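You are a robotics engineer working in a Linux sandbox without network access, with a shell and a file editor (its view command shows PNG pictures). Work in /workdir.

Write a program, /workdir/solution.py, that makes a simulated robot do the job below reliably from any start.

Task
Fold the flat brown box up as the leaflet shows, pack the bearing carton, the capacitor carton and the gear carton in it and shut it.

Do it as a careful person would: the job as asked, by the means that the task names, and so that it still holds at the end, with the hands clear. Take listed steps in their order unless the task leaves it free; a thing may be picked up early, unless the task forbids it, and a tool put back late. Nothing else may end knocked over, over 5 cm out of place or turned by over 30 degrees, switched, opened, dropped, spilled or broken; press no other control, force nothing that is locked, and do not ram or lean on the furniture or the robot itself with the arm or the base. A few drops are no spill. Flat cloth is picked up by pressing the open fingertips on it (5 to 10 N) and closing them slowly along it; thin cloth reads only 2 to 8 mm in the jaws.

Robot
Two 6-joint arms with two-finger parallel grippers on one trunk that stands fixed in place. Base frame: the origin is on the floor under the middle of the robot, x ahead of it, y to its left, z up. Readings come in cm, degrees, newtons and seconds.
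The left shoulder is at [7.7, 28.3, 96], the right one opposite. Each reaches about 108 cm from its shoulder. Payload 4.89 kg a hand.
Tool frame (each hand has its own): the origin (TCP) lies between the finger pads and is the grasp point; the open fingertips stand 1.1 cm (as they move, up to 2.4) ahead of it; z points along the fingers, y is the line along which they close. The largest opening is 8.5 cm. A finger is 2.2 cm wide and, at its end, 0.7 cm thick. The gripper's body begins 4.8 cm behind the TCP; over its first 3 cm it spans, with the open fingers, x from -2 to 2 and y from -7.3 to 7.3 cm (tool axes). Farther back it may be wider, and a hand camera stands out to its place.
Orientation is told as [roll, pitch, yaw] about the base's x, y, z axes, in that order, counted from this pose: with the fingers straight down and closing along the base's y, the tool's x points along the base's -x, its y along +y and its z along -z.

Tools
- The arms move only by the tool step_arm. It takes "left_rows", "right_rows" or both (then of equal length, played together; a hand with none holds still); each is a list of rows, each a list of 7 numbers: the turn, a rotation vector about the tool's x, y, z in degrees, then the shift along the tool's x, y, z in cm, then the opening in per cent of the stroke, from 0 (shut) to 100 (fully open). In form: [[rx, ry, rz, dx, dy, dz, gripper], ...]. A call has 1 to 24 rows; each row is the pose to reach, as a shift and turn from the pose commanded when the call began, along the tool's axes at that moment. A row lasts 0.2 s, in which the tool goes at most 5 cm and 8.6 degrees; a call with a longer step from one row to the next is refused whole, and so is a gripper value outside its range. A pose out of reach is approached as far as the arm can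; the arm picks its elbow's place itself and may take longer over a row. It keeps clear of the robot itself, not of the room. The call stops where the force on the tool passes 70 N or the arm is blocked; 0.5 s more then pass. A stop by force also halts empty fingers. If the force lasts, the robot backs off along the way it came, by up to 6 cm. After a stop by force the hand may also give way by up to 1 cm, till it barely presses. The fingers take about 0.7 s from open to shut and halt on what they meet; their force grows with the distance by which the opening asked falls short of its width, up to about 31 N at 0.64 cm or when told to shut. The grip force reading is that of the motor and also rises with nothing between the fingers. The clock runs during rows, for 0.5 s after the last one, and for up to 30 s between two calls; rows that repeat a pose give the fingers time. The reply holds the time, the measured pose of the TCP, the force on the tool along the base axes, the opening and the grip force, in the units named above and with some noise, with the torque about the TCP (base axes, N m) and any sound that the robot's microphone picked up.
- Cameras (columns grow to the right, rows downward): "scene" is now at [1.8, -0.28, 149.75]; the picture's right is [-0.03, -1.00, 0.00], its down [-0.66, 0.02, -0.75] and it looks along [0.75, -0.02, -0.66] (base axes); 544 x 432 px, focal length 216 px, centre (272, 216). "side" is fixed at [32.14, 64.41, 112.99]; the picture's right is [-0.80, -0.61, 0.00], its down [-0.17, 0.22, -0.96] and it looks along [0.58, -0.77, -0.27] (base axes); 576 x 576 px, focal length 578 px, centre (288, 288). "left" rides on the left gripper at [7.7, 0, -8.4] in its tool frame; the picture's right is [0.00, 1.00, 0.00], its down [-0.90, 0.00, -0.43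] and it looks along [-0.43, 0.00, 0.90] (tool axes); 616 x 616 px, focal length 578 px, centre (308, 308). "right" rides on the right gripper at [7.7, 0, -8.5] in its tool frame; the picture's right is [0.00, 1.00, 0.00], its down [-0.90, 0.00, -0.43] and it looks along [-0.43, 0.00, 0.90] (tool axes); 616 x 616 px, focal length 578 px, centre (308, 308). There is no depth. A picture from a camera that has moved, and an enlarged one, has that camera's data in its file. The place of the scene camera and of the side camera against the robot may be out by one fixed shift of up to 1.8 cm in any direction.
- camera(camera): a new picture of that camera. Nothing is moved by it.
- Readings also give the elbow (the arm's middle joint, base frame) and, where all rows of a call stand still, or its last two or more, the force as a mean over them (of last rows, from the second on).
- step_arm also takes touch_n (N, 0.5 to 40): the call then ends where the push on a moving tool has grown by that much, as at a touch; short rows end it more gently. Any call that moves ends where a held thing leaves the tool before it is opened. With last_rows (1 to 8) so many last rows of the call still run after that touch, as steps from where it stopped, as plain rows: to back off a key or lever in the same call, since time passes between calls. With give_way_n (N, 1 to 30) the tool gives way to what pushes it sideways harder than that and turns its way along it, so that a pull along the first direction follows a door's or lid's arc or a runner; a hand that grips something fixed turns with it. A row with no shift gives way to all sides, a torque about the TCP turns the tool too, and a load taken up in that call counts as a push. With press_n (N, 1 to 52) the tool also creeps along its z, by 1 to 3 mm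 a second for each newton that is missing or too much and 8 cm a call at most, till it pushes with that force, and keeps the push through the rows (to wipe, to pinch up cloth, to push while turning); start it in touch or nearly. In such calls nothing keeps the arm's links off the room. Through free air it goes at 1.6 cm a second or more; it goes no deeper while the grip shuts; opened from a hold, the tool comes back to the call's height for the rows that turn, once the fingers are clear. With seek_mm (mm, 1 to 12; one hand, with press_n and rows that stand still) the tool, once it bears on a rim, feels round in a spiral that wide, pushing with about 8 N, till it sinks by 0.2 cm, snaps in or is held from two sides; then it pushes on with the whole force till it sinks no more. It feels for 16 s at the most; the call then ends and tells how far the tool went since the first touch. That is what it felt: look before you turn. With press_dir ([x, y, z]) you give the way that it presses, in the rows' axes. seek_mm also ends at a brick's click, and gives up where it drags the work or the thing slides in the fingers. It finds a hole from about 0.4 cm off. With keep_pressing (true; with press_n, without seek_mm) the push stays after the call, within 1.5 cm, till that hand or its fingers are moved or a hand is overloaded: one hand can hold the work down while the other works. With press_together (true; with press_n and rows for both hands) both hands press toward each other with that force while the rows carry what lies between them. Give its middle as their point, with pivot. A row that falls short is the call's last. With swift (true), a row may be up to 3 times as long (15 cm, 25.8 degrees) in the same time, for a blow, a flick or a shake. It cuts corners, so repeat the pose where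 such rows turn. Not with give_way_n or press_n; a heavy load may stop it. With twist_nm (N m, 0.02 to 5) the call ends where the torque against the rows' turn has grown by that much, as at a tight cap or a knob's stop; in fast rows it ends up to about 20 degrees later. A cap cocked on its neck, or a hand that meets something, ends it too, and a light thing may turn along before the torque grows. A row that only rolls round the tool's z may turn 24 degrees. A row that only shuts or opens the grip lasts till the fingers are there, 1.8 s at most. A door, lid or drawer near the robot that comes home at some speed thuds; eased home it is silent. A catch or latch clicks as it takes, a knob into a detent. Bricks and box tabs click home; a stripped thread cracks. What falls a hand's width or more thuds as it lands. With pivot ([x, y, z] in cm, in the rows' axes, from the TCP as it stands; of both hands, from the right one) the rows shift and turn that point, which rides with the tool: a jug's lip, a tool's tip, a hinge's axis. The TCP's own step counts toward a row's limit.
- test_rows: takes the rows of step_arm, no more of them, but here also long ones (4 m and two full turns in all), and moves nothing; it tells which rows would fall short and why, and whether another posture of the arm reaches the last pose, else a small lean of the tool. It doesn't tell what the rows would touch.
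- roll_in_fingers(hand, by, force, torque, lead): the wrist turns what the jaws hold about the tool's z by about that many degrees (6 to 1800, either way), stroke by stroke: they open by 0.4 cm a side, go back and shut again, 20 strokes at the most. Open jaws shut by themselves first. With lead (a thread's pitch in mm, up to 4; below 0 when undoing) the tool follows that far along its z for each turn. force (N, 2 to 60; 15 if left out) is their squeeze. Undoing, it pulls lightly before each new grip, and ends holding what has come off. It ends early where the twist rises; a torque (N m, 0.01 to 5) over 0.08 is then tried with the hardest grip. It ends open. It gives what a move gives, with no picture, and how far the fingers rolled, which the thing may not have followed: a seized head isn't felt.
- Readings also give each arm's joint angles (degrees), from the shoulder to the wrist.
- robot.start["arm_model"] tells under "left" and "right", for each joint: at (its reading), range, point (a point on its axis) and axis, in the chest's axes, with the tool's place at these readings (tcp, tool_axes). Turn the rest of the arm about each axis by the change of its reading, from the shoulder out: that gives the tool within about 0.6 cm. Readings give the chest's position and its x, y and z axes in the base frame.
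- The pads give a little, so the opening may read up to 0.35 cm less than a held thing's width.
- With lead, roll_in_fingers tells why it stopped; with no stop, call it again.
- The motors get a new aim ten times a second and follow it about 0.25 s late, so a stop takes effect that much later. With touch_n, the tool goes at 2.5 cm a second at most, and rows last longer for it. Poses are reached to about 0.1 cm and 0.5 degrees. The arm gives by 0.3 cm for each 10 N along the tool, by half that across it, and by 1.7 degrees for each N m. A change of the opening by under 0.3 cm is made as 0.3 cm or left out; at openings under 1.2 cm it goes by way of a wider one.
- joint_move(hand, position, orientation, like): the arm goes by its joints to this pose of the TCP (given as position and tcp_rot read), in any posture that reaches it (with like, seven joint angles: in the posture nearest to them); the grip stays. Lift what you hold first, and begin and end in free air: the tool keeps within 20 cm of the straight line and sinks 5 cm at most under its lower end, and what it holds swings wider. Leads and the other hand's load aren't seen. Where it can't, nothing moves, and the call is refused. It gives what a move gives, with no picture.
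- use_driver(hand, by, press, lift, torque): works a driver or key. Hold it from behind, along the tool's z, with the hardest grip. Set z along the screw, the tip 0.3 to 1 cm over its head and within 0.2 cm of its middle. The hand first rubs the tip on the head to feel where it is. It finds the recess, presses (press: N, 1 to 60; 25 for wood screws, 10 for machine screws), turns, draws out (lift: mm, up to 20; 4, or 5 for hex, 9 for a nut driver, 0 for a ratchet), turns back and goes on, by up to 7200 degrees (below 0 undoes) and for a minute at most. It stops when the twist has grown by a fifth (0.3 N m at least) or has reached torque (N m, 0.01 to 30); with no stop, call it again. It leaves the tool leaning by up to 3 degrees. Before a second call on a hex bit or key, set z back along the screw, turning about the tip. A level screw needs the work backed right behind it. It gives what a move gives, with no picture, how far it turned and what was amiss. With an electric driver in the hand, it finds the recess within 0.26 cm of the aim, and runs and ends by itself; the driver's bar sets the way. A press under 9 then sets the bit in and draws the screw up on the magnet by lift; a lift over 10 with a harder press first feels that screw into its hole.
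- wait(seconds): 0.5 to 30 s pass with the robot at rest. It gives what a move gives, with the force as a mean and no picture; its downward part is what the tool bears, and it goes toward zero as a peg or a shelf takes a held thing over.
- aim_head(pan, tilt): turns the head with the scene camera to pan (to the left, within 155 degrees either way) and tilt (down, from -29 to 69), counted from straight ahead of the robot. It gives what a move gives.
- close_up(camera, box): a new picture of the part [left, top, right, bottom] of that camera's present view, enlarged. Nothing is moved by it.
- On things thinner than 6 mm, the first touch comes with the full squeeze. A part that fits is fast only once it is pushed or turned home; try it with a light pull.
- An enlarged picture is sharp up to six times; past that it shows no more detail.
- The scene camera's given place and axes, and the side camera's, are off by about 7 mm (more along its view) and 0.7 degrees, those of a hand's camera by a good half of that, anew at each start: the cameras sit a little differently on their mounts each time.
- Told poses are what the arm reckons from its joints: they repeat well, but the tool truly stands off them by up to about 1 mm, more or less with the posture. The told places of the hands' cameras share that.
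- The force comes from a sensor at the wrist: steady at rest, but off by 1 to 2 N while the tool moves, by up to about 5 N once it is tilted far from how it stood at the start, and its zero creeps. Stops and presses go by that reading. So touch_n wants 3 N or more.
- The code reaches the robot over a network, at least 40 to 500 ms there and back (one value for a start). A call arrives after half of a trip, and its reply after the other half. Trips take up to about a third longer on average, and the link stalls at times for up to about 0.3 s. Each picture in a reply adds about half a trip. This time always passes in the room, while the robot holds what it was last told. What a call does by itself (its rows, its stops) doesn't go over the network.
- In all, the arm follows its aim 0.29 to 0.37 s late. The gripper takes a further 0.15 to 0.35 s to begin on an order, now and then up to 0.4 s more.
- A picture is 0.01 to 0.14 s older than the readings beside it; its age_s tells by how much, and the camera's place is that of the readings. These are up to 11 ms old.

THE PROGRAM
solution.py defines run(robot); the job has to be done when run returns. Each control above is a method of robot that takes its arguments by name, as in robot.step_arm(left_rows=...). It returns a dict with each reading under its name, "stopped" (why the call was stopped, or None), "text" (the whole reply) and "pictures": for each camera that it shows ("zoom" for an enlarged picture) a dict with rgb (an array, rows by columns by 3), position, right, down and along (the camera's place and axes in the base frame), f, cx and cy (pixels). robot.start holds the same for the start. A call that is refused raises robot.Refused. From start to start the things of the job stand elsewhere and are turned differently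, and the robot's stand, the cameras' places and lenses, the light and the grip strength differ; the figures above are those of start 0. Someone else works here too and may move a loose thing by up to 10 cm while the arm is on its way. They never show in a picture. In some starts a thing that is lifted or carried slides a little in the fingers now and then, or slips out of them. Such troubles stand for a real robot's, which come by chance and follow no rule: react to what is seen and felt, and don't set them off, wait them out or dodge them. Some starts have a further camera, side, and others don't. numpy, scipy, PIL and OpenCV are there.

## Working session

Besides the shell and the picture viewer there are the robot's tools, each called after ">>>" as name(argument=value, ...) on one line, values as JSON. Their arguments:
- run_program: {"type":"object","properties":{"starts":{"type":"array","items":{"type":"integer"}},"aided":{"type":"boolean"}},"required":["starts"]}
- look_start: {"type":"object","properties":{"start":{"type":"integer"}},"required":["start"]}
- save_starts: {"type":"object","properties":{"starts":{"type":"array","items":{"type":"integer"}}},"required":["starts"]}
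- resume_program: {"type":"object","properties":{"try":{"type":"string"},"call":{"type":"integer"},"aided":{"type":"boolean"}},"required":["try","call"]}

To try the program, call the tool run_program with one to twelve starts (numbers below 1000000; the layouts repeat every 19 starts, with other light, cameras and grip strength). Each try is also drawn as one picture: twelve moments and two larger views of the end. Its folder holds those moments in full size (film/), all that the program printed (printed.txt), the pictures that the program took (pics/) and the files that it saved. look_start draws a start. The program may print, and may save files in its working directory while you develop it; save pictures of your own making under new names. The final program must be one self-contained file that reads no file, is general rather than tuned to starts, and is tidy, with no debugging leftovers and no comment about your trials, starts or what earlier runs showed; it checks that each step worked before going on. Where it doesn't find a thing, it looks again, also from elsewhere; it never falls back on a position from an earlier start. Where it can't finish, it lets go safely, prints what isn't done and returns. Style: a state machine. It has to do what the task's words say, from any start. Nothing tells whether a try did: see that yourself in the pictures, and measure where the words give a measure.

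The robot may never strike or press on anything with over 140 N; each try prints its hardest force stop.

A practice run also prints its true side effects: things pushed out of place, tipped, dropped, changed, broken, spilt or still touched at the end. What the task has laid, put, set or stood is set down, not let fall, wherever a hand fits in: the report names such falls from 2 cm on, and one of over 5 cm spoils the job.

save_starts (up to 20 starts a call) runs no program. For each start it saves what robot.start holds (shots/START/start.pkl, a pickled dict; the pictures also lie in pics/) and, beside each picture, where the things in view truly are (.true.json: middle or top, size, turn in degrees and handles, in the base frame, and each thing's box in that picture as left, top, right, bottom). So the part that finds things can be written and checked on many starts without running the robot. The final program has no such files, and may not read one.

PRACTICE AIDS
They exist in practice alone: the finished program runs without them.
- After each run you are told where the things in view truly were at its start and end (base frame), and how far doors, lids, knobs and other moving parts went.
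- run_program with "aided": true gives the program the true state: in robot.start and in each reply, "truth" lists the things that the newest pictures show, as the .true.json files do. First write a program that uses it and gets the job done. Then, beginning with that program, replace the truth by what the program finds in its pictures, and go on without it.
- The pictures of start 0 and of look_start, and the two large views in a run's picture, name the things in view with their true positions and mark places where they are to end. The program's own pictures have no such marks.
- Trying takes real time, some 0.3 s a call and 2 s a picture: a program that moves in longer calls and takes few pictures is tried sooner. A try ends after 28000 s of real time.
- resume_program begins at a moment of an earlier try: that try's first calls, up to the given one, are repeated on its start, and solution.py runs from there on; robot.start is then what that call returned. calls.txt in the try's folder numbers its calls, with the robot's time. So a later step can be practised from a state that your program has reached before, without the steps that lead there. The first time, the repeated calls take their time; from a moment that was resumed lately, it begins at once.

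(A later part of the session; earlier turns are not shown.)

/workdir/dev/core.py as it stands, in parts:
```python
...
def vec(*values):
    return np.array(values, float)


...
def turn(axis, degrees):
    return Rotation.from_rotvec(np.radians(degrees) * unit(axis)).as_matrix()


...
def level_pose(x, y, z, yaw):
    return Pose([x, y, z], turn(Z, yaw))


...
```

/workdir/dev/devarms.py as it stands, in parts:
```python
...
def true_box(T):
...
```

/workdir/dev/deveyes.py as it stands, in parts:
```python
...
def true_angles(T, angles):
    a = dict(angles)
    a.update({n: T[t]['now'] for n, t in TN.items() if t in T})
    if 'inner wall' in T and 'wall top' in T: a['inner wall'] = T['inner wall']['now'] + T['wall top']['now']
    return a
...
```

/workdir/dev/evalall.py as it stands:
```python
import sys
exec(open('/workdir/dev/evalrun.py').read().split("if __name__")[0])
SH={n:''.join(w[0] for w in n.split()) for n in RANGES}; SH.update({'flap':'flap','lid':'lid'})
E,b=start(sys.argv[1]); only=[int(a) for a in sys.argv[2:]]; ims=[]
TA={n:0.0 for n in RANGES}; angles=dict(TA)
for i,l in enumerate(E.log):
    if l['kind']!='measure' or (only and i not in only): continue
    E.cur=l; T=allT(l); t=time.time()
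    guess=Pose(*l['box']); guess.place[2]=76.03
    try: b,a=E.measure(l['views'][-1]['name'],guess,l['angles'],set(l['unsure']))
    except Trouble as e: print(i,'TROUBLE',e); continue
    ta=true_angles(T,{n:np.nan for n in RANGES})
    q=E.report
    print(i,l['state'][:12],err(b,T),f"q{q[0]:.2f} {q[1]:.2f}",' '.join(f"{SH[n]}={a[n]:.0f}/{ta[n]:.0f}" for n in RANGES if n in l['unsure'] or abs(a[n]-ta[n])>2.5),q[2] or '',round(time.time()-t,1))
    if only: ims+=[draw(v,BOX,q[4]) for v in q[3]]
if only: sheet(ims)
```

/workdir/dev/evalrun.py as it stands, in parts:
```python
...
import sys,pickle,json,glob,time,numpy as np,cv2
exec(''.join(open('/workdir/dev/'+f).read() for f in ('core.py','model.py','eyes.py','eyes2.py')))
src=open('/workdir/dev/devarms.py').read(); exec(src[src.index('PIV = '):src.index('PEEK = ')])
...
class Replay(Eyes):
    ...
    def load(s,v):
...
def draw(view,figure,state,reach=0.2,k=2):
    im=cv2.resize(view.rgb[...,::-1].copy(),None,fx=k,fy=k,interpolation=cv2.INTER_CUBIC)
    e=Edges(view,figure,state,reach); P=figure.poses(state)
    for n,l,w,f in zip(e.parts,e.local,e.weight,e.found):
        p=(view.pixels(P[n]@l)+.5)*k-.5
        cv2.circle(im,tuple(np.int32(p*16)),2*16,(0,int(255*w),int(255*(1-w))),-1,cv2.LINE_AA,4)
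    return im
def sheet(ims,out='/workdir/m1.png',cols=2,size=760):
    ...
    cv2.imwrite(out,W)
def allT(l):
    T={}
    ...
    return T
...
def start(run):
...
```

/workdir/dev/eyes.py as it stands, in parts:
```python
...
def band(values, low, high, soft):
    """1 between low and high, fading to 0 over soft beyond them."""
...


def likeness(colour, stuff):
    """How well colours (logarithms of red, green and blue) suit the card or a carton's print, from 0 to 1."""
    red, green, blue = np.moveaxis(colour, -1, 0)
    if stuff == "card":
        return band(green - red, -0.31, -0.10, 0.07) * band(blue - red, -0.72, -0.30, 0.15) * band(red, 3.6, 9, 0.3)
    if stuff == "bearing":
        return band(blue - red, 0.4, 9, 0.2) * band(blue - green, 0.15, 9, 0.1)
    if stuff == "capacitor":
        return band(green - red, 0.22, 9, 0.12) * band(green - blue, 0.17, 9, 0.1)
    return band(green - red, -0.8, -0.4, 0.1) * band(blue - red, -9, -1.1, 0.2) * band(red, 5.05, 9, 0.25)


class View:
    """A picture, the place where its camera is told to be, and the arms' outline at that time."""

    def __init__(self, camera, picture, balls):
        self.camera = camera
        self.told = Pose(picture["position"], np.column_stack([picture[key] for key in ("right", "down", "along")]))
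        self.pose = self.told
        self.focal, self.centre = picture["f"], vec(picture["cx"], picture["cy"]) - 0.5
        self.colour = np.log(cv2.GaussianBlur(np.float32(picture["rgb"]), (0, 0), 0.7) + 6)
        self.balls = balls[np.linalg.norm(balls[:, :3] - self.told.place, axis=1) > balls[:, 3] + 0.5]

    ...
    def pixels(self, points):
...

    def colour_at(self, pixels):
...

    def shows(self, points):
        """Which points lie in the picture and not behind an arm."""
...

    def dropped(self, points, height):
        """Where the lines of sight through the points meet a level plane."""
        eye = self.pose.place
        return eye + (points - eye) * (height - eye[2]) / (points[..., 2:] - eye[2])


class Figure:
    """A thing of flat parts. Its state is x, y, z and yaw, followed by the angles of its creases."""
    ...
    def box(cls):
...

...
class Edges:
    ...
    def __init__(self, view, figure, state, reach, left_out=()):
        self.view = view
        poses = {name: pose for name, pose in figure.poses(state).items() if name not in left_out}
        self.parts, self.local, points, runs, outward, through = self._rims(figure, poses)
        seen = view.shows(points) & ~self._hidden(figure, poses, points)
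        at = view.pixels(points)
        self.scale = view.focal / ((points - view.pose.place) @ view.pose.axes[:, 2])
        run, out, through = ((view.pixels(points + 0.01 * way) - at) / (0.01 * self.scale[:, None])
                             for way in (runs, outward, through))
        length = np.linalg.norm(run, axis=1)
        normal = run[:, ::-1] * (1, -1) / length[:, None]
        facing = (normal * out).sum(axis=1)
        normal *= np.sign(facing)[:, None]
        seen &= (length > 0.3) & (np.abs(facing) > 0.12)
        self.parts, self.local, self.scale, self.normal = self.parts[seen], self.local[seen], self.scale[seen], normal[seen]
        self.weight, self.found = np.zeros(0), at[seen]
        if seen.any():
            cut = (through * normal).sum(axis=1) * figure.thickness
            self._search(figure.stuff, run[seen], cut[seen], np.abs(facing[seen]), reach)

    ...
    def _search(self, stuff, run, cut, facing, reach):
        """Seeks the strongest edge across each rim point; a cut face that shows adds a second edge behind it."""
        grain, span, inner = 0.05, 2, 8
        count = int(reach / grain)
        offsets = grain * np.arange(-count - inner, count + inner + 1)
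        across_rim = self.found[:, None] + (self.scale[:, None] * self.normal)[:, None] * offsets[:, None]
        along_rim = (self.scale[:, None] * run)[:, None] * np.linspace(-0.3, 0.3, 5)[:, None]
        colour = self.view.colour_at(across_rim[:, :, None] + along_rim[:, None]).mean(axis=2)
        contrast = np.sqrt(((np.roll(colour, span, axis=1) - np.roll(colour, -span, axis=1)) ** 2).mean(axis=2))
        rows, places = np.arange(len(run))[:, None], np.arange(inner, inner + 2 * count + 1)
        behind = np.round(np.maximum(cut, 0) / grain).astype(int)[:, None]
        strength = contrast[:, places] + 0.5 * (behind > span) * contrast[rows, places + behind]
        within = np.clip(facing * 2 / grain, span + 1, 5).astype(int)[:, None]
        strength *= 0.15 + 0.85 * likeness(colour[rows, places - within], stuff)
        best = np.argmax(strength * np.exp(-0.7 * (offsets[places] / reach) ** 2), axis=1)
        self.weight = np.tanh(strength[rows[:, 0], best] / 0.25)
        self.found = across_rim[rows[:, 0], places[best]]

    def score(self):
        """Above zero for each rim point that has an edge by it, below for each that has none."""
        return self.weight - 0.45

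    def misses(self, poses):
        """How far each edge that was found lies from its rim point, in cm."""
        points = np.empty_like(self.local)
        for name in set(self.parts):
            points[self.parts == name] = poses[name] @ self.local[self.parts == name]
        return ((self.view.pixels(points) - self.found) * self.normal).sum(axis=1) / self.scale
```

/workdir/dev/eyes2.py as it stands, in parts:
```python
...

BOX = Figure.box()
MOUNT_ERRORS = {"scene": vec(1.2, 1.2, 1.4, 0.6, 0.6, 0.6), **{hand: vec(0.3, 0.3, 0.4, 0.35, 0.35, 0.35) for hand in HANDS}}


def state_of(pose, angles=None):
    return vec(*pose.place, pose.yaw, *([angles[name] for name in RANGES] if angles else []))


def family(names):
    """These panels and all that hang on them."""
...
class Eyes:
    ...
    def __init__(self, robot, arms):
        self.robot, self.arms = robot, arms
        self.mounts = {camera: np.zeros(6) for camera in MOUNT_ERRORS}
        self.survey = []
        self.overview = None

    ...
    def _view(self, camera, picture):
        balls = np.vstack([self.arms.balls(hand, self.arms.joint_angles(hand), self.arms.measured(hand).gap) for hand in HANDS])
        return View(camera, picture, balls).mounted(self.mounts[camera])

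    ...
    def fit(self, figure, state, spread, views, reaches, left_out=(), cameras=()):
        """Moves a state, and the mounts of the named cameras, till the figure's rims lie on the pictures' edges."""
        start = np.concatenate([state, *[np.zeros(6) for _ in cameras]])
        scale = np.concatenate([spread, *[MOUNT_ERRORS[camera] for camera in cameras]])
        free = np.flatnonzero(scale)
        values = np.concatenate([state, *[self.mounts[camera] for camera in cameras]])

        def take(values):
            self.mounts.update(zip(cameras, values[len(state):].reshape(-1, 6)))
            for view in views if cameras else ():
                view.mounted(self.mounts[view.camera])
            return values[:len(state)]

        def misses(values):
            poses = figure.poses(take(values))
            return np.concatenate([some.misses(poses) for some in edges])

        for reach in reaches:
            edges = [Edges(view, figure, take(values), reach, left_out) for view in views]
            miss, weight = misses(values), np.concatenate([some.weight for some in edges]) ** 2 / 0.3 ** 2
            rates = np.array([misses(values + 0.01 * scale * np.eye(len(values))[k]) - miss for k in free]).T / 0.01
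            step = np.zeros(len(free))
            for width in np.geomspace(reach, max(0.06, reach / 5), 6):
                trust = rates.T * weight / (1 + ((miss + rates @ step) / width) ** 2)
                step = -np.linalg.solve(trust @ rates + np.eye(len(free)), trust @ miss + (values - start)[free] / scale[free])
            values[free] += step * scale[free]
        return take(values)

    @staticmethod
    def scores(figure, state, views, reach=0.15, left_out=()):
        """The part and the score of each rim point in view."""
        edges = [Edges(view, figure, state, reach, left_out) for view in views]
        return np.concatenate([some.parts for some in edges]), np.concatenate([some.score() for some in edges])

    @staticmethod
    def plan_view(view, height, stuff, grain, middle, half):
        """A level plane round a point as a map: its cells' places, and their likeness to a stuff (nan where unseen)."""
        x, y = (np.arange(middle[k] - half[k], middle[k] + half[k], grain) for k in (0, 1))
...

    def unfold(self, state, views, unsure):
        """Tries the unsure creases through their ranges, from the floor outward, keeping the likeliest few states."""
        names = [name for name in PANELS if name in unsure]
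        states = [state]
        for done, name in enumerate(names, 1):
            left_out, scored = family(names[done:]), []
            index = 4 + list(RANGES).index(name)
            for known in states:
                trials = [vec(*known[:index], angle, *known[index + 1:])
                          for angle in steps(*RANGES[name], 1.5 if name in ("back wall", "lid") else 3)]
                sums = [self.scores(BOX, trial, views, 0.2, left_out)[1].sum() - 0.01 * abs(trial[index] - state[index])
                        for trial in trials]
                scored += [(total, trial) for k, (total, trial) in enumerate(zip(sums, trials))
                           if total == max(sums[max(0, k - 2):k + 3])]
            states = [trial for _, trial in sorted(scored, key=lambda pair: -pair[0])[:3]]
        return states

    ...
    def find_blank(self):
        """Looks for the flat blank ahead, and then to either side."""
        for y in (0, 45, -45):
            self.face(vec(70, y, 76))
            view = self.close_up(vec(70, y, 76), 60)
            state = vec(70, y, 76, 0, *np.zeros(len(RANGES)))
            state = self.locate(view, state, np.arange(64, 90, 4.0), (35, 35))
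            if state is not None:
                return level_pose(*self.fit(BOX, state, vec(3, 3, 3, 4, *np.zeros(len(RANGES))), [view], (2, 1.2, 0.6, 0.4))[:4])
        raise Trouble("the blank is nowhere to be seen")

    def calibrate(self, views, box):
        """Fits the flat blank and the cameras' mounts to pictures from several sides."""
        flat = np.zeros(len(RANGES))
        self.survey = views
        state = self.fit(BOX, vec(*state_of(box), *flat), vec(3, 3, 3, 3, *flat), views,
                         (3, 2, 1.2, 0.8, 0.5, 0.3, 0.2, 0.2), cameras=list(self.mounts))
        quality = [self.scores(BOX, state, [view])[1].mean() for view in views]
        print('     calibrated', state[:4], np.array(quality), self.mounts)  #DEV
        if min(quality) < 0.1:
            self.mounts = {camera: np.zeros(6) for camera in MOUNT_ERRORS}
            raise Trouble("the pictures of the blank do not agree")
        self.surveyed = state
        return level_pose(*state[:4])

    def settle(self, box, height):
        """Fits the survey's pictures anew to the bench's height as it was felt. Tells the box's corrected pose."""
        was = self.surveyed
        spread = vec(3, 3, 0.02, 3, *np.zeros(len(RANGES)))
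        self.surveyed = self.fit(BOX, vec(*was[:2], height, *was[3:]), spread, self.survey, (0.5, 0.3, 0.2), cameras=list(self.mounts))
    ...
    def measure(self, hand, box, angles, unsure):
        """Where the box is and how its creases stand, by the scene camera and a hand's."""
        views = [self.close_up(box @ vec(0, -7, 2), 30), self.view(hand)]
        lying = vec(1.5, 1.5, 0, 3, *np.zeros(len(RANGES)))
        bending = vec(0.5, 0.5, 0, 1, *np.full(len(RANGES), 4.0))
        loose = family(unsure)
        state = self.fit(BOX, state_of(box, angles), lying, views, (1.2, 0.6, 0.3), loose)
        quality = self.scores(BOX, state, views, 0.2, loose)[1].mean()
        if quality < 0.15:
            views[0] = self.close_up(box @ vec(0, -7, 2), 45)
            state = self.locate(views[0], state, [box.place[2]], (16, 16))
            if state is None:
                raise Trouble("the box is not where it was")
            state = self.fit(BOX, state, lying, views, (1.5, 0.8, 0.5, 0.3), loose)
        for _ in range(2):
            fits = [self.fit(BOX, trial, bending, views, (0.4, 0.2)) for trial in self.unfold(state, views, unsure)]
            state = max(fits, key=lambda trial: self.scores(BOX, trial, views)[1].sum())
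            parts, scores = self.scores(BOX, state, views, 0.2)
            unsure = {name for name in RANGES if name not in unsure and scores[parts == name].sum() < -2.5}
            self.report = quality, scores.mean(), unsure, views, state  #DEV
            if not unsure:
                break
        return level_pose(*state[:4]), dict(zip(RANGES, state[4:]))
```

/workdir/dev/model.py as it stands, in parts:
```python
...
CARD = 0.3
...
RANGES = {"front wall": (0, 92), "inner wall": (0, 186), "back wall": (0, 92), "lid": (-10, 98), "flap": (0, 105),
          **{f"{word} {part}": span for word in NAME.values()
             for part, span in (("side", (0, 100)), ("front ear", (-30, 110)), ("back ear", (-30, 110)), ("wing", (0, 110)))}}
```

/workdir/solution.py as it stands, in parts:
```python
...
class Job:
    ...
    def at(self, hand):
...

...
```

View /workdir/m1.png

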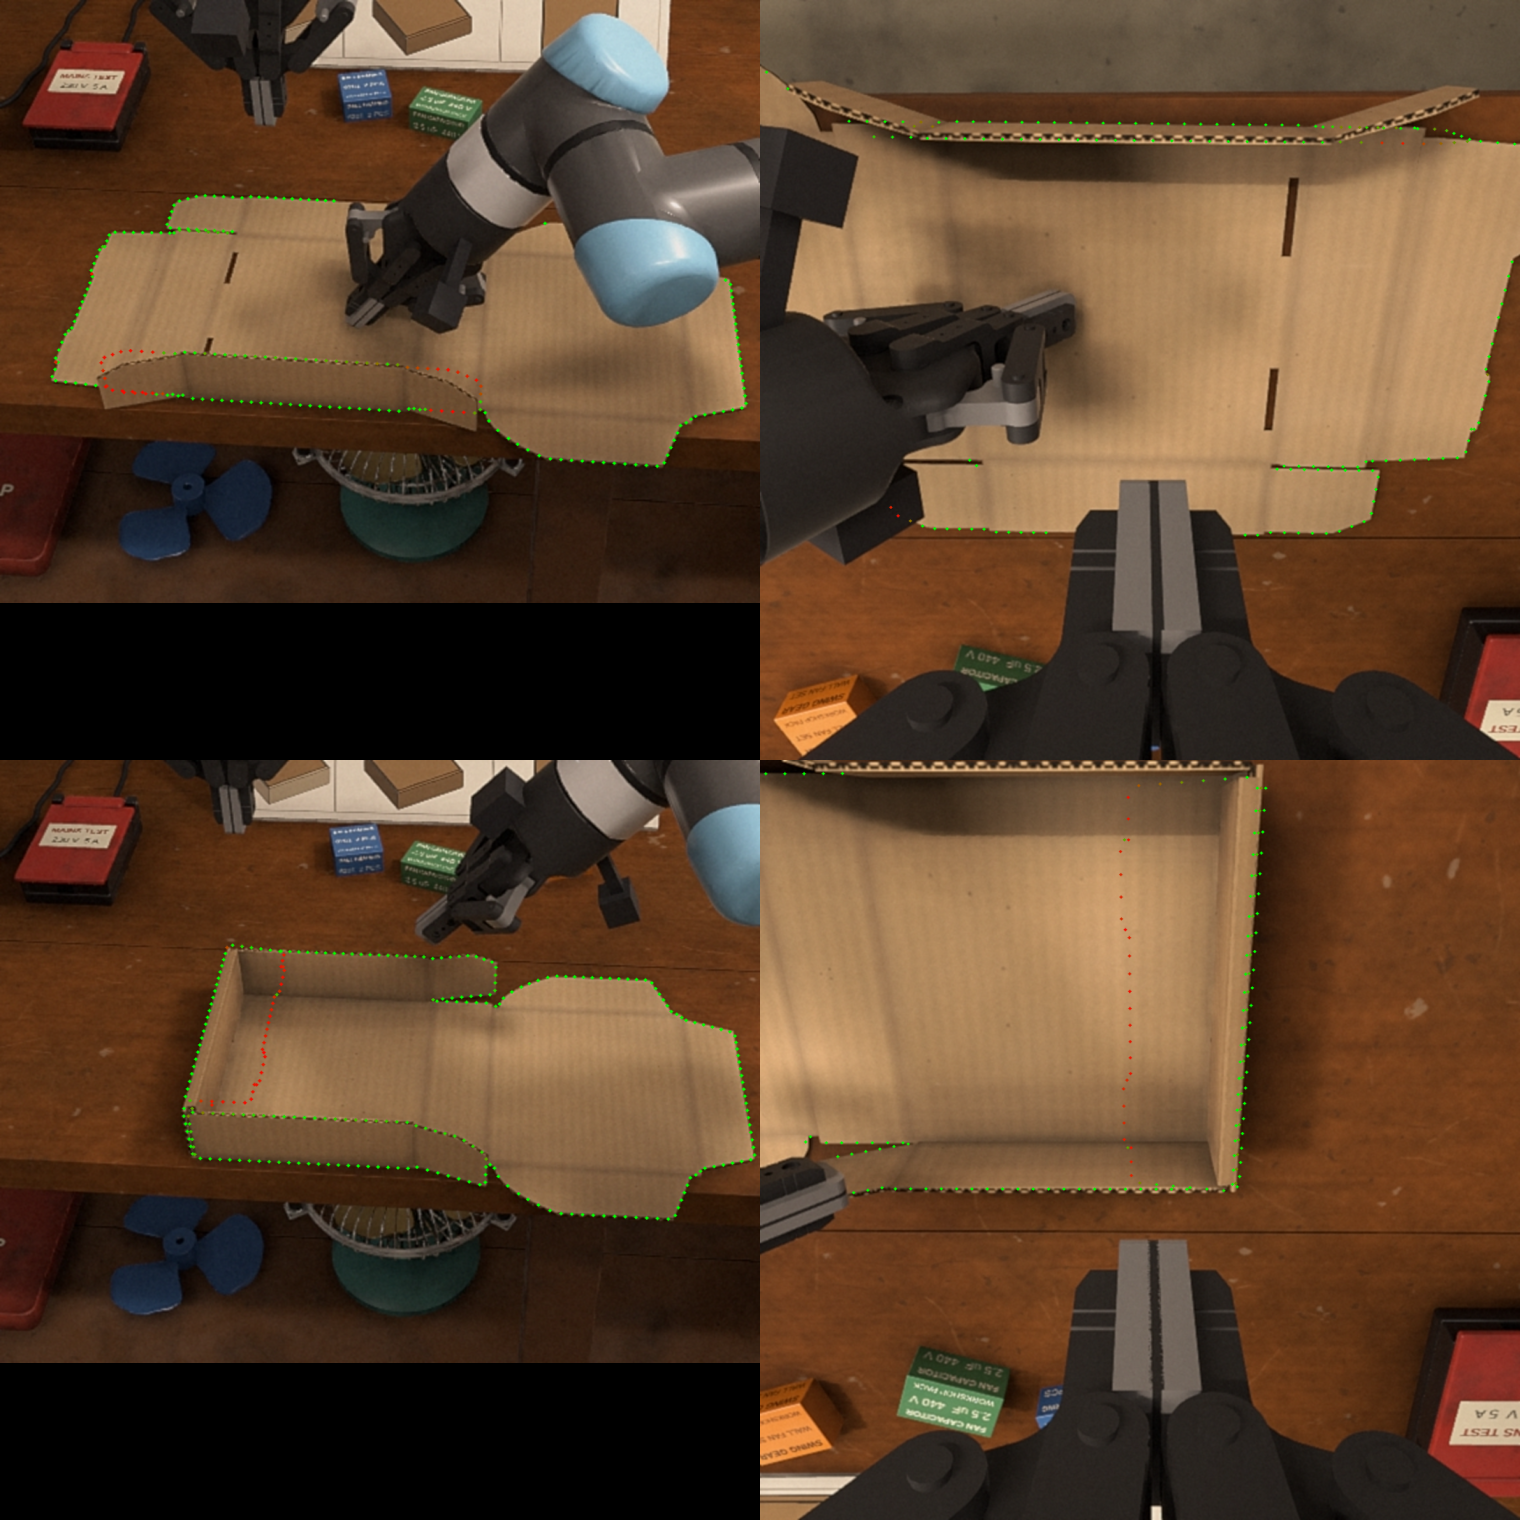

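```bash
cd /workdir/dev; python3 - <<'E'
s=open('eyes.py').read()
old=s[s.index("        behind = np.round("):s.index("    def misses(self, poses):")]
new='''        behind = np.round(np.maximum(cut, 0) / grain).astype(int)[:, None]
        strength = (np.sqrt(contrast[:, places]) + np.sqrt(contrast[rows, places + behind])) ** 2 / 4
        within = np.clip(facing * 2 / grain, span + 1, 5).astype(int)[:, None]
        strength *= 0.1 + 0.9 * likeness(colour[rows, places - within], stuff)
        best = np.argmax(strength * np.exp(-0.7 * (offsets[places] / reach) ** 2), axis=1)
        self.strength = strength[rows[:, 0], best]
        self.found = across_rim[rows[:, 0], places[best]]

    def score(self):
        """Above zero for each rim point that has an edge by it, below for each that has none. An edge counts once."""
        apart = (self.found[:, None] - self.found) / self.scale[:, None, None]
        beside = np.abs((apart * self.normal[:, None]).sum(axis=2)) < 0.2
        sharing = (beside * np.maximum(0, 1 - np.linalg.norm(apart, axis=2) / 0.7)).sum(axis=1)
        return np.clip(0.4 * np.log(self.strength / 0.07 + 0.01), -0.6, 0.6) / sharing

'''
s=s.replace(old,new).replace("self.weight, self.found = np.zeros(0), at[seen]","self.strength, self.found = np.zeros(0), at[seen]")
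open('eyes.py','w').write(s)
s=open('eyes2.py').read()
s=s.replace("miss, weight = misses(values), np.concatenate([some.weight for some in edges]) ** 2 / 0.3 ** 2","miss, weight = misses(values), np.tanh(np.concatenate([some.strength for some in edges]) / 0.2) ** 2 / 0.3 ** 2")
open('eyes2.py','w').write(s)
s=open('evalrun.py').read()
s=s.replace("zip(e.parts,e.local,e.weight,e.found)","zip(e.parts,e.local,np.clip(0.4*np.log(e.strength/0.07+.01)/1.2+.5,0,1),e.found)")
open('evalrun.py','w').write(s)
s=open('evalall.py').read()
s=s.replace("set(l['unsure']))","set(l['unsure'])|(family(l['unsure'])&set(RANGES) if l['state']=='fold_sides' else set()))")
s=s.replace("SH.update({'flap':'flap',","SH.update({'far wing':'fwg','near wing':'nwg','flap':'flap',")
open('evalall.py','w').write(s)
E
python3 evalall.py 029_start17 | tail -n +6 | head -27 | cut -c1-150;python3 evalall.py 029_start5 | cut -c1-170
```

```text
settle [0.02 0.07 0.03] -0.10
2 place_blank [-0.04  0.09  0.03] -0.11 q0.51 0.51   0.1
3 place_blank [0.01 0.16 0.03] -0.16 q0.52 0.51   0.1
4 fold_sides [0.03 0.1  0.03] -0.16 q0.41 0.49 ns=17/18  3.4
5 fold_sides [-0.06  0.11  0.03]  0.04 q0.46 0.47 ns=90/88  3.3
6 fold_sides [-0.03  0.12  0.03] -0.22 q0.37 0.48 fs=19/19  2.8
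7 fold_sides [-0.08  0.13  0.03] -0.10 q0.47 0.47 fs=85/87  3.0
8 fold_front_e [-0.06  0.15  0.03] -0.30 q0.49 0.45 ns=91/89 nfe=92/91  2.0
9 fold_front_e [-0.    0.12  0.03] -0.17 q0.46 0.45 fs=86/87 ffe=90/91  2.1
10 raise_front_ [-0.01  0.15  0.03] -0.16 q0.31 0.41 iw=20/nan  0.9
11 raise_front_ [-0.03  0.12  0.03] -0.19 q0.43 0.47 fw=4/0 iw=2/21  0.1
12 raise_front_ [-0.03  0.16  0.03] -0.07 q0.41 0.32 fw=48/48 iw=175/50  2.5
13 lock_front_w [-0.07  0.12  0.03]  0.02 q0.40 0.33 fw=89/90 iw=178/179  3.1
14 fold_back_ea [-0.02  0.13  0.03] -0.02 q0.37 0.37 fs=87/88 fbe=92/91  2.8
15 fold_back_ea [-0.02  0.06  0.03] -0.09 q0.38 0.37 ns=93/88 nbe=94/92  3.0
16 fold_lid_edg [-0.03  0.05  0.03]  0.08 q0.20 0.28 fw=94/52 iw=182/107 flap=-0/0  0.8
17 fold_lid_edg [-0.02  0.02  0.03]  0.13 q0.36 0.48 flap=-1/-0  0.5
18 fold_lid_edg [0.02 0.04 0.03]  0.03 q0.44 0.44   0.1
19 fold_lid_edg [-0.09  0.07  0.03]  0.07 q0.35 0.48 flap=-1/-0  0.5
20 fold_lid_edg [-0.04  0.02  0.03]  0.00 q0.43 0.43   0.2
21 fold_lid_edg [-0.02  0.08  0.03]  0.08 q0.41 0.48 flap=18/20  0.5
22 fold_lid_edg [-0.1   0.09  0.03]  0.16 q0.46 0.45 flap=59/58  0.6
23 fold_lid_edg [-0.1   0.02  0.03]  0.21 q0.36 0.44 nwg=19/20  0.6
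24 fold_lid_edg [-0.02  0.02  0.03] -0.17 q0.41 0.42 nwg=91/91  0.6
25 fold_lid_edg [-0.07  0.04  0.03]  0.21 q0.34 0.46 fwg=20/18  0.6
26 fold_lid_edg [-0.03  0.01  0.03]  0.03 q0.43 0.43 fwg=88/89  0.6
27 raise_back_w [0.01 0.08 0.03]  0.11 q0.34 0.35 fw=51/43 iw=109/125 bw=31/nan lid=4/-1 nfe=90/87 ffe=91/87  3.4
     locate (np.float64(0.920731034712358), array([ 56. , -10.4,  76. , -12. ,   0. ,   0. ,   0. ,   0. ,   0. ,   0. ,   0. ,   0. ,   0. ,   0. ,   0. ,   0. ,   0. ])
find [-0.11 -0.21  1.01] -0.67 1.1
     calibrated [ 55.15 -10.21  76.14 -12.65] [0.54 0.46 0.45 0.54 0.58 0.54 0.58] {'scene': array([-0.35, -0.38,  0.48, -0.6 ,  0.01, -0.55]), 'left': array([ 0.32,  0.0
calib [-0.05 -0.01  0.14]  0.04 0.7
     settled [ 55.16 -10.22  76.03 -12.65] {'scene': array([-0.33, -0.33,  0.57, -0.6 , -0.01, -0.55]), 'left': array([ 0.32, -0.05,  0.21,  0.01,  0.24, -0.29]), 'right'
settle [-0.04 -0.02  0.03]  0.04
2 place_blank [-0.05 -0.03  0.03]  0.04 q0.53 0.54   0.2
     locate (np.float64(0.9319753727837388), array([57.3 , 15.68, 76.03, -6.  ,  0.  ,  0.  ,  0.  ,  0.  ,  0.  ,  0.  ,  0.  ,  0.  ,  0.  ,  0.  ,  0.  ,  0.  ,  0.  ]
3 place_blank [-0.04 -0.09  0.03] -0.07 q-0.22 0.54   0.3
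4 place_blank [-0.04 -0.09  0.03] -0.09 q0.55 0.55   0.1
5 place_blank [-0.03 -0.08  0.03] -0.02 q0.54 0.53   0.1
     locate (np.float64(0.927726698326687), array([57.3 , 15.71, 76.03, -6.  ,  0.  , -0.  , -0.  ,  0.  , -0.  ,  0.  ,  0.  ,  0.1 ,  0.  ,  0.  ,  0.  ,  0.1 ,  0.  ])
6 place_blank [-0.06 -0.1   0.03]  0.01 q-0.22 0.54   0.3
7 place_blank [-0.06 -0.12  0.03] -0.06 q0.55 0.55   0.1
8 place_blank [-0.05 -0.11  0.03]  0.02 q0.53 0.54   0.1
     locate (np.float64(0.9288142083679998), array([57.29, 15.69, 76.03, -6.  ,  0.  , -0.  , -0.  ,  0.  , -0.  ,  0.  ,  0.  ,  0.1 ,  0.  ,  0.  ,  0.  ,  0.1 ,  0.  ]
9 place_blank [-0.07 -0.12  0.03]  0.01 q-0.21 0.54   0.3
10 place_blank [-0.06 -0.11  0.03] -0.04 q0.55 0.55   0.1
11 place_blank [-0.05 -0.11  0.03]  0.01 q0.53 0.53   0.1
12 place_blank [-0.06 -0.07  0.03]  0.16 q0.54 0.54   0.2
13 fold_sides [-0.01 -0.1   0.03]  0.33 q0.45 0.52 ns=16/18  3.4
14 fold_sides [-0.01 -0.1   0.03]  0.11 q0.50 0.50 ns=90/88  3.7
15 fold_sides [-0.04 -0.09  0.03]  0.20 q0.42 0.53 fs=19/19  3.0
16 fold_sides [-0.06 -0.08  0.03]  0.29 q0.51 0.50 fs=84/86  3.1
17 fold_front_e [-0.07 -0.06  0.03]  0.15 q0.50 0.46 ns=93/88 nfe=90/91  2.0
18 fold_front_e [-0.02 -0.05  0.03] -0.07 q0.50 0.50 fs=85/86 ffe=93/92  1.6
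19 raise_front_ [-0.02 -0.03  0.03] -0.13 q0.37 0.49 iw=-0/nan  0.9
20 raise_front_ [-0.02 -0.14  0.03] -0.05 q0.52 0.52   0.1
21 raise_front_ [-0.03 -0.11  0.03] -0.14 q0.41 0.49 iw=20/nan  0.8
22 raise_front_ [-0.02 -0.07  0.03]  0.29 q0.44 0.51 fw=4/0 iw=3/21  0.1
23 raise_front_ [-0.   -0.04  0.03]  0.28 q0.46 0.35 fw=47/48 iw=173/48  2.5
24 lock_front_w [-0.02 -0.05  0.03] -0.04 q0.50 0.49 fw=59/51 iw=84/90 ffe=91/89  3.2
25 lock_front_w [-0.06 -0.11  0.03]  0.47 q0.49 0.48 fw=57/52 iw=89/92  3.1
26 lock_front_w [-0.07 -0.11  0.03]  0.45 q0.49 0.49 fw=58/52 iw=89/92  3.1
27 lock_front_w [-0.07 -0.09  0.03]  0.06 q0.48 0.48 fw=58/52 iw=89/92  3.0
```

```bash
cd /workdir/dev; cat > t1.py <<'E'
exec(open('/workdir/dev/evalrun.py').read().split("if __name__")[0])
E=Replay('029_start17'); ims=[]
for i in (12,27):
    for v in E.log[i]['views']:
        w=E.load(v); k=likeness(w.colour,'card')
        ims+=[w.rgb[...,::-1].copy(),np.uint8(np.stack([k*255,k*255,k*255],-1))]
sheet(ims,cols=4,size=390)
E
python3 t1.py
```

```text
(no output)
```

View /workdir/m1.png

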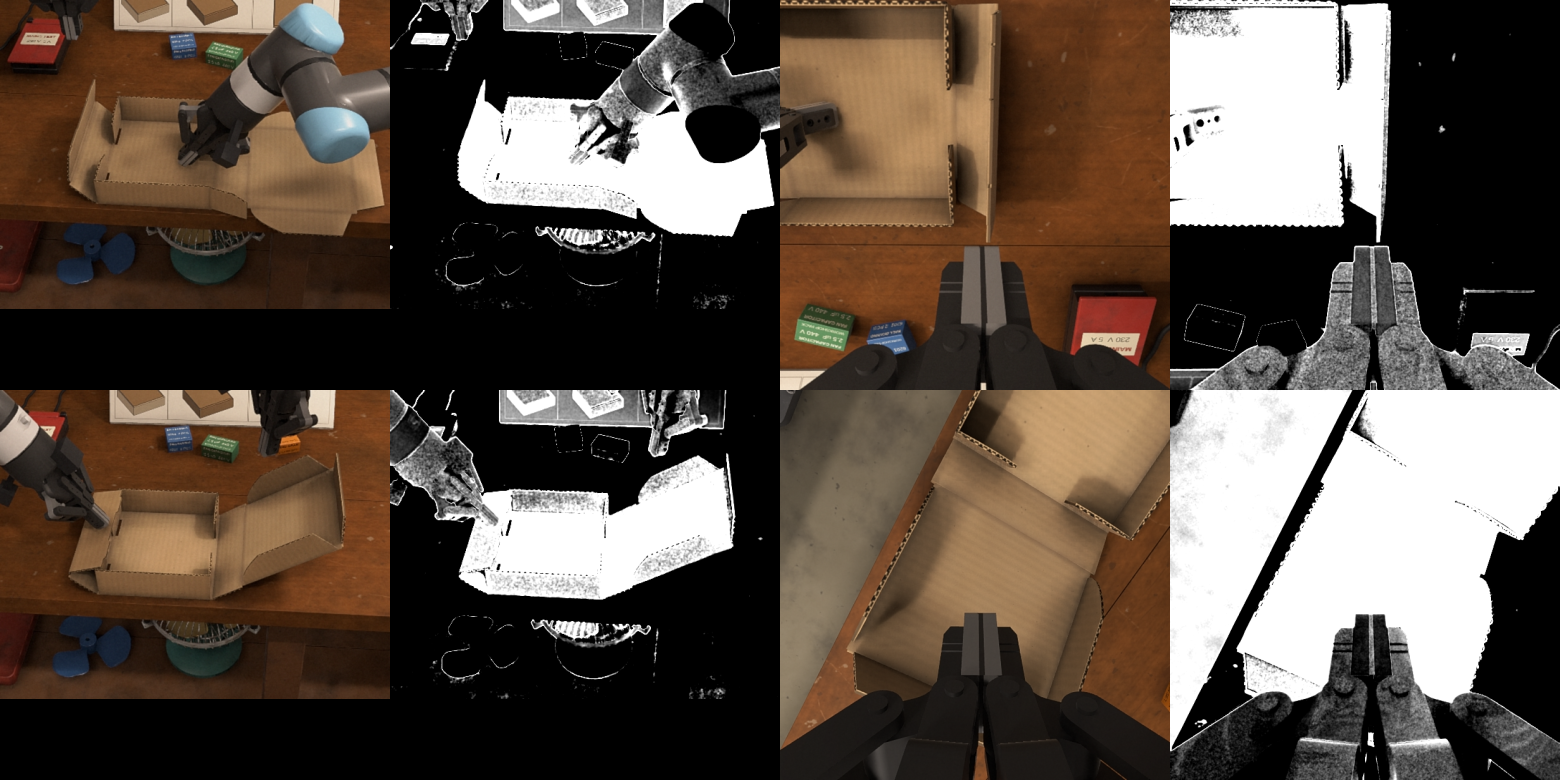

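```bash
cd /workdir/dev; python3 - <<'E'
s=open('eyes.py').read()
s=s.replace("def __init__(self, camera, picture, balls):","def __init__(self, camera, picture, balls, tint):")
s=s.replace("(0, 0), 0.7) + 6)\n","(0, 0), 0.7) + 6) - np.float32(tint)\n")
s=s.replace("band(green - red, -0.31, -0.10, 0.07) * band(blue - red, -0.72, -0.30, 0.15)","band(green - red, -0.30, -0.13, 0.07) * band(blue - red, -0.72, -0.37, 0.15)")
s=s.replace('''    def dropped(self, points, height):
        """Where the lines of sight through the points meet a level plane."""
        eye = self.pose.place
        return eye + (points - eye) * (height - eye[2]) / (points[..., 2:] - eye[2])

''','''
class Map:
    """What a view shows of a level plane round a point: for each cell, its likeness to a stuff."""

    def __init__(self, view, stuff, middle, half, grain):
        self.eye, self.grain = view.pose.place, grain
        x, y = (np.arange(middle[k] - half, middle[k] + half, grain) for k in (0, 1))
        self.cells = np.stack([*np.meshgrid(x, y, indexing="ij"), np.full((len(x), len(y)), middle[2])], axis=-1)
        self.seen = np.array([view.shows(row) for row in self.cells])
        self.colour = view.colour_at(view.pixels(self.cells))
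        self.likeness = np.float32(likeness(self.colour, stuff) * self.seen)

    def silhouette(self, figure, state, left_out=()):
        """The cells that a figure covers, as the camera sees it."""
        cover, first = np.zeros(self.seen.shape, np.uint8), self.cells[0, 0]
        for name, pose in figure.poses(state).items():
            if name not in left_out:
                rays = pose @ figure.panels[name].corners - self.eye
                corners = self.eye + rays * (first[2] - self.eye[2]) / np.minimum(rays[:, 2:], -1)
                cv2.fillConvexPoly(cover, np.int32(16 * (corners - first)[:, 1::-1] / self.grain), 1, shift=4)
        return cover

    def score(self, figure, state, left_out=()):
        """Counts against a state what it covers of other colours; for a whole figure, what it covers of its own counts for it."""
        worth = self.likeness * (1 if left_out else 2) - self.seen
        return (worth * self.silhouette(figure, state, left_out)).sum() * self.grain ** 2

    def locate(self, figure, state, yaws):
        """Slides the figure's silhouette over the map at each turn. Tells how well it fits at best, and that state."""
        worth, best = np.float32(np.where(self.seen, 2 * self.likeness - 1, -0.1)), (-np.inf, state)
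        for yaw in yaws:
            trial = vec(*state[:3], yaw, *state[4:])
            cover = self.silhouette(figure, trial)
            pattern = 2.0 * cover - cv2.dilate(cover, np.ones((7, 7), np.uint8))
            left, top, width, height = cv2.boundingRect(np.uint8(pattern != 0))
            pattern = np.float32(pattern[top:top + height, left:left + width])
            match = cv2.matchTemplate(worth, pattern, cv2.TM_CCORR) / np.abs(pattern).sum()
            if match.max() > best[0]:
                trial[:2] += self.grain * (np.unravel_index(match.argmax(), match.shape) - vec(top, left))
                best = match.max(), trial
        return best

''')
open('eyes.py','w').write(s)
s=open('eyes2.py').read()
s=s.replace("return View(camera, picture, balls).mounted","return View(camera, picture, balls, self.tints[camera]).mounted")
s=s.replace('''        self.survey = []
''','''        self.tints = {camera: np.zeros(3) for camera in MOUNT_ERRORS}
        self.survey = []
''')
old=s[s.index("    @staticmethod\n    def plan_view"):s.index("    def unfold(")]
s=s.replace(old,'''    def rating(self, state, views, maps, left_out=()):
        """How well a state of the box agrees with the pictures, by its edges and by its silhouette."""
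        return (self.scores(BOX, state, views, 0.25, left_out)[1].sum()
                + 0.4 * sum(plan.score(BOX, state, left_out) for plan in maps))

''')
s=s.replace("def unfold(self, state, views, unsure):","def unfold(self, state, views, maps, unsure):")
s=s.replace('''                sums = [self.scores(BOX, trial, views, 0.2, left_out)[1].sum() - 0.01 * abs(trial[index] - state[index])
                        for trial in trials]''','''                sums = [self.rating(trial, views, maps, left_out) - 0.02 * abs(trial[index] - state[index]) for trial in trials]''')
s=s.replace('''            state = vec(70, y, 76, 0, *np.zeros(len(RANGES)))
            state = self.locate(view, state, np.arange(64, 90, 4.0), (35, 35))
            if state is not None:
                return level_pose(*self.fit(BOX, state, vec(3, 3, 3, 4, *np.zeros(len(RANGES))), [view], (2, 1.2, 0.6, 0.4))[:4])
''','''            match, state = max((Map(view, "card", vec(70, y, z), 62, 0.6).locate(BOX, vec(70, y, z, 0, *FLAT), YAWS)
                                for z in range(64, 90, 4)), key=lambda found: found[0])
            print('     locate', match, state[:4])  #DEV
            if match > 0.5:
                return level_pose(*self.fit(BOX, state, vec(3, 3, 3, 4, *FLAT), [view], (2, 1.2, 0.6, 0.4))[:4])
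''')
s=s.replace("BOX = Figure.box()\n","BOX = Figure.box()\nFLAT = np.zeros(len(RANGES))\nYAWS = range(-45, 46, 3)\nCARD_COLOUR = vec(0, -0.2, -0.52)\n")
s=s.replace("        flat = np.zeros(len(RANGES))\n","").replace("*flat","*FLAT").replace("*np.zeros(len(RANGES))","*FLAT")
s=s.replace('''        self.surveyed = state
''','''        self.surveyed = state
        spots = level_pose(*state[:4]) @ np.array([(u, v, CARD) for u in range(-7, 8, 2) for v in range(-30, 18, 2)])
        for camera in self.tints:
            colour = np.median(np.vstack([view.colour_at(view.pixels(spots[view.shows(spots)]))
                                          for view in views if view.camera == camera]), axis=0)
            self.tints[camera] += colour - colour[0] - CARD_COLOUR
''')
s=s.replace('''            state = self.locate(views[0], state, [box.place[2]], (16, 16))
            if state is None:
''','''            match, state = Map(views[0], "card", state, 55, 0.5).locate(BOX, state, YAWS)
            print('     locate', match, state[:4])  #DEV
            if match < 0.3:
''')
s=s.replace('''        for _ in range(2):
            fits = [self.fit(BOX, trial, bending, views, (0.4, 0.2)) for trial in self.unfold(state, views, unsure)]
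            state = max(fits, key=lambda trial: self.scores(BOX, trial, views)[1].sum())
''','''        maps = [Map(view, "card", state[:3] - 7 * V, 34, 0.34) for view in views]
        for _ in range(2):
            fits = [self.fit(BOX, trial, bending, views, (0.4, 0.2)) for trial in self.unfold(state, views, maps, unsure)]
            state = max(fits, key=lambda trial: self.rating(trial, views, maps))
''')
open('eyes2.py','w').write(s)
E
python3 evalall.py 029_start17 | cut -c1-150;python3 evalall.py 029_start5 | cut -c1-170 | tail -16
```

```text
     locate 0.94131327 [78.4  7.8 76.   0. ]
find [-0.85 -1.83  1.1 ] -0.49 0.4
     calibrated [78.06  9.46 75.8   1.68] [0.5  0.47 0.46 0.55 0.59 0.57 0.56] {'scene': array([-1.14,  0.26,  1.33, -0.03, -0.37, -0.03]), 'left': ar
calib [ 0.06  0.06 -0.2 ] -0.09 0.7
     settled [78.02  9.47 76.03  1.67] {'scene': array([-1.17,  0.18,  1.17,  0.  , -0.36, -0.05]), 'left': array([-0.14, -0.28,  0.34, -0.23, -0.19, 
settle [0.02 0.07 0.03] -0.10
2 place_blank [-0.03  0.09  0.03] -0.11 q0.51 0.51   0.2
3 place_blank [0.01 0.16 0.03] -0.16 q0.52 0.51   0.2
4 fold_sides [0.02 0.09 0.03] -0.16 q0.41 0.49 ns=17/18  3.7
5 fold_sides [-0.06  0.1   0.03]  0.04 q0.47 0.47 ns=90/88  4.1
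6 fold_sides [-0.02  0.12  0.03] -0.22 q0.37 0.49 fs=19/19  3.7
7 fold_sides [-0.07  0.12  0.03] -0.15 q0.48 0.47 fs=86/87  3.8
8 fold_front_e [-0.06  0.14  0.03] -0.29 q0.49 0.45 ns=91/89 nfe=92/91  2.5
9 fold_front_e [0.   0.12 0.03] -0.18 q0.46 0.43 fs=87/87 ffe=85/91  2.4
10 raise_front_ [-0.01  0.13  0.03] -0.16 q0.35 0.44 iw=16/nan  1.0
11 raise_front_ [-0.03  0.12  0.03] -0.18 q0.43 0.47 fw=4/0 iw=2/21  0.2
12 raise_front_ [-0.02  0.17  0.03] -0.07 q0.41 0.34 fw=45/48 iw=175/50  2.9
13 lock_front_w [-0.07  0.12  0.03]  0.01 q0.40 0.33 fw=89/90 iw=178/179  2.6
14 fold_back_ea [-0.    0.12  0.03] -0.03 q0.38 0.38 fs=89/88 fbe=92/91  3.1
15 fold_back_ea [-0.02  0.06  0.03] -0.09 q0.38 0.38 ns=92/88 nbe=94/92  3.4
16 fold_lid_edg [-0.03  0.06  0.03]  0.09 q0.21 0.28 fw=94/52 iw=181/107 flap=-0/0  0.9
17 fold_lid_edg [-0.02  0.02  0.03]  0.13 q0.36 0.48 flap=-1/-0  0.7
18 fold_lid_edg [0.02 0.07 0.03]  0.02 q0.46 0.45 fw=54/52  0.2
19 fold_lid_edg [-0.09  0.07  0.03]  0.07 q0.35 0.48 flap=-1/-0  0.6
20 fold_lid_edg [-0.05  0.04  0.03] -0.03 q0.45 0.45 fw=54/52  0.2
21 fold_lid_edg [-0.01  0.05  0.03]  0.04 q0.41 0.48 flap=23/20  0.6
22 fold_lid_edg [-0.11  0.08  0.03]  0.20 q0.46 0.45 flap=60/58  0.7
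23 fold_lid_edg [-0.1   0.02  0.03]  0.20 q0.36 0.44 nwg=20/20  0.7
24 fold_lid_edg [-0.02  0.02  0.03] -0.18 q0.42 0.43 nwg=91/91  0.7
25 fold_lid_edg [-0.07  0.04  0.03]  0.18 q0.35 0.46 fwg=16/18  0.7
26 fold_lid_edg [-0.04  0.01  0.03] -0.04 q0.45 0.44 fwg=89/89  0.7
27 raise_back_w [0.03 0.06 0.03]  0.02 q0.34 0.36 fw=51/43 iw=109/125 bw=31/nan lid=4/-1 nfe=90/87 ffe=90/87  3.8
     locate 0.7085513 [73.37 15.07 76.03 15.  ]
28 raise_back_w [0.42 0.63 0.03]  6.60 q0.12 0.06 fw=45/41 iw=125/107 bw=17/32 flap=102/58 fs=91/87  6.0
29 raise_back_w [0.01 0.03 0.03]  0.27 q0.30 0.34 fw=40/35 iw=108/128 bw=39/nan lid=-2/-2  3.9
30 raise_back_w [ 0.04 -0.03  0.03]  0.32 q0.36 0.40 fw=36/41 iw=125/107  0.2
31 raise_back_w [-0.03  0.06  0.03]  0.26 q0.30 0.33 fw=40/35 iw=108/128 bw=41/nan lid=-1/-2  3.7
32 raise_back_w [-0.01 -0.04  0.03]  0.63 q0.26 0.40 iw=125/107  0.2
33 raise_back_w [-0.02 -0.01  0.03]  0.42 q0.31 0.34 iw=108/128 bw=41/nan lid=-1/-1  3.9
34 raise_back_w [ 0.05 -0.    0.03]  0.52 q0.22 0.39 iw=125/107  0.2
35 raise_back_w [-0.08 -0.07  0.03]  0.25 q0.31 0.34 iw=108/128 bw=41/nan lid=-0/-1  3.9
12 place_blank [-0.06 -0.07  0.03]  0.16 q0.54 0.54   0.2
13 fold_sides [-0.03 -0.1   0.03]  0.27 q0.44 0.52 ns=17/18  3.8
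14 fold_sides [ 0.01 -0.1   0.03]  0.14 q0.50 0.50 ns=91/88  4.1
15 fold_sides [-0.03 -0.09  0.03]  0.20 q0.42 0.54 fs=18/19  3.6
16 fold_sides [-0.05 -0.07  0.03]  0.27 q0.51 0.50 fs=85/86  3.2
17 fold_front_e [-0.07 -0.06  0.03]  0.15 q0.50 0.46 ns=93/88 nfe=90/91  1.3
18 fold_front_e [-0.01 -0.04  0.03] -0.07 q0.50 0.50 fs=85/86 ffe=93/92  1.8
19 raise_front_ [-0.01 -0.03  0.03] -0.12 q0.36 0.47 iw=-1/nan  1.1
20 raise_front_ [-0.01 -0.14  0.03] -0.05 q0.52 0.52   0.2
21 raise_front_ [-0.03 -0.13  0.03] -0.12 q0.38 0.46 iw=17/nan  1.1
22 raise_front_ [-0.02 -0.07  0.03]  0.29 q0.44 0.50 fw=4/0 iw=3/21  0.2
23 raise_front_ [ 0.   -0.04  0.03]  0.28 q0.46 0.34 fw=48/48 iw=175/48  3.0
24 lock_front_w [-0.01 -0.05  0.03] -0.05 q0.50 0.49 fw=59/51 iw=84/90 ffe=91/89  3.7
25 lock_front_w [-0.06 -0.11  0.03]  0.48 q0.48 0.48 fw=57/52 iw=89/92  3.5
26 lock_front_w [-0.07 -0.11  0.03]  0.44 q0.49 0.49 fw=58/52 iw=89/92  3.1
27 lock_front_w [-0.07 -0.05  0.03]  0.02 q0.48 0.48 fw=59/52 iw=87/92  3.2
```

```bash
cd /workdir/dev; cat > t1.py <<'E'
exec(open('/workdir/dev/evalrun.py').read().split("if __name__")[0])
E,b=start('029_start17'); l=E.log[12]
views=[E.load(v) for v in l['views']]; T=allT(l); a=true_angles(T,l['angles']); b=true_box(T)
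st=state_of(b,a); maps=[Map(view, "card", st[:3] - 7 * V, 34, 0.34) for view in views]
for roll in (40,45,50,55,60,170,175,180):
    s=st.copy(); s[5]=roll
    p,sc=E.scores(BOX,s,views,0.25)
    print(roll,round(sc.sum(),1),[round(m.score(BOX,s),1) for m in maps],{n:(round(sc[p==n].sum(),1),(p==n).sum()) for n in ('front wall','wall top','inner wall','near tab','far tab')})
print(E.unfold(st,views,maps,{'front wall','inner wall'}))
s=st.copy(); s[5]=175
sheet([draw(v,BOX,x) for x in (st,s) for v in views])
E
python3 t1.py | tail -12 | sed 's/np.float64//g;s/np.int64//g'
```

```text
calib [ 0.06  0.06 -0.2 ] -0.09 0.7
     settled [78.02  9.47 76.03  1.67] {'scene': array([-1.17,  0.18,  1.17,  0.  , -0.36, -0.05]), 'left': array([-0.14, -0.28,  0.34, -0.23, -0.19, -0.05]), 'right': array([-0.12,  0.43, -0.71, -0.42, -0.1 , -0.22])}
settle [0.02 0.07 0.03] -0.10
40 96.4 [np.float32(696.5), np.float32(363.3)] {'front wall': ((12.0), (26)), 'wall top': ((1.4), (4)), 'inner wall': ((-3.4), (33)), 'near tab': ((-2.7), (6)), 'far tab': ((-2.3), (8))}
45 115.6 [np.float32(708.0), np.float32(370.5)] {'front wall': ((12.1), (26)), 'wall top': ((1.5), (4)), 'inner wall': ((8.2), (27)), 'near tab': ((1.4), (6)), 'far tab': ((1.0), (6))}
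50 120.6 [np.float32(719.5), np.float32(373.2)] {'front wall': ((11.8), (25)), 'wall top': ((1.2), (3)), 'inner wall': ((11.9), (33)), 'near tab': ((1.8), (6)), 'far tab': ((2.5), (8))}
55 130.6 [np.float32(708.9), np.float32(370.1)] {'front wall': ((11.5), (24)), 'wall top': ((0.7), (2)), 'inner wall': ((23.7), (65)), 'near tab': ((1.3), (10)), 'far tab': ((2.0), (10))}
60 116.5 [np.float32(699.1), np.float32(368.6)] {'front wall': ((10.5), (22)), 'wall top': ((0.7), (2)), 'inner wall': ((12.2), (45)), 'near tab': ((0.8), (6)), 'far tab': ((1.0), (6))}
170 123.2 [np.float32(686.5), np.float32(358.3)] {'front wall': ((6.8), (16)), 'wall top': ((20.9), (96)), 'inner wall': ((10.1), (92)), 'near tab': ((-0.3), (10)), 'far tab': ((-1.0), (12))}
175 131.4 [np.float32(687.0), np.float32(358.8)] {'front wall': ((6.9), (16)), 'wall top': ((21.4), (96)), 'inner wall': ((8.6), (88)), 'near tab': ((3.4), (10)), 'far tab': ((4.2), (12))}
180 124.2 [np.float32(687.5), np.float32(359.2)] {'front wall': ((7.5), (18)), 'wall top': ((18.8), (96)), 'inner wall': ((6.1), (88)), 'near tab': ((0.8), (3)), 'far tab': ((1.5), (7))}
[array([ 72.5 ,  15.1 ,  76.  ,  -0.04,  47.48,  54.  ,   0.2 ,  -0.2 ,   0.  ,  88.5 ,  91.1 , -16.6 ,  -0.  ,  86.8 ,  91.3 , -11.4 ,   0.  ]), array([ 72.5 ,  15.1 ,  76.  ,  -0.04,  47.48, 177.  ,   0.2 ,  -0.2 ,   0.  ,  88.5 ,  91.1 , -16.6 ,  -0.  ,  86.8 ,  91.3 , -11.4 ,   0.  ]), array([ 72.5 ,  15.1 ,  76.  ,  -0.04,  47.48, 144.  ,   0.2 ,  -0.2 ,   0.  ,  88.5 ,  91.1 , -16.6 ,  -0.  ,  86.8 ,  91.3 , -11.4 ,   0.  ])]
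```

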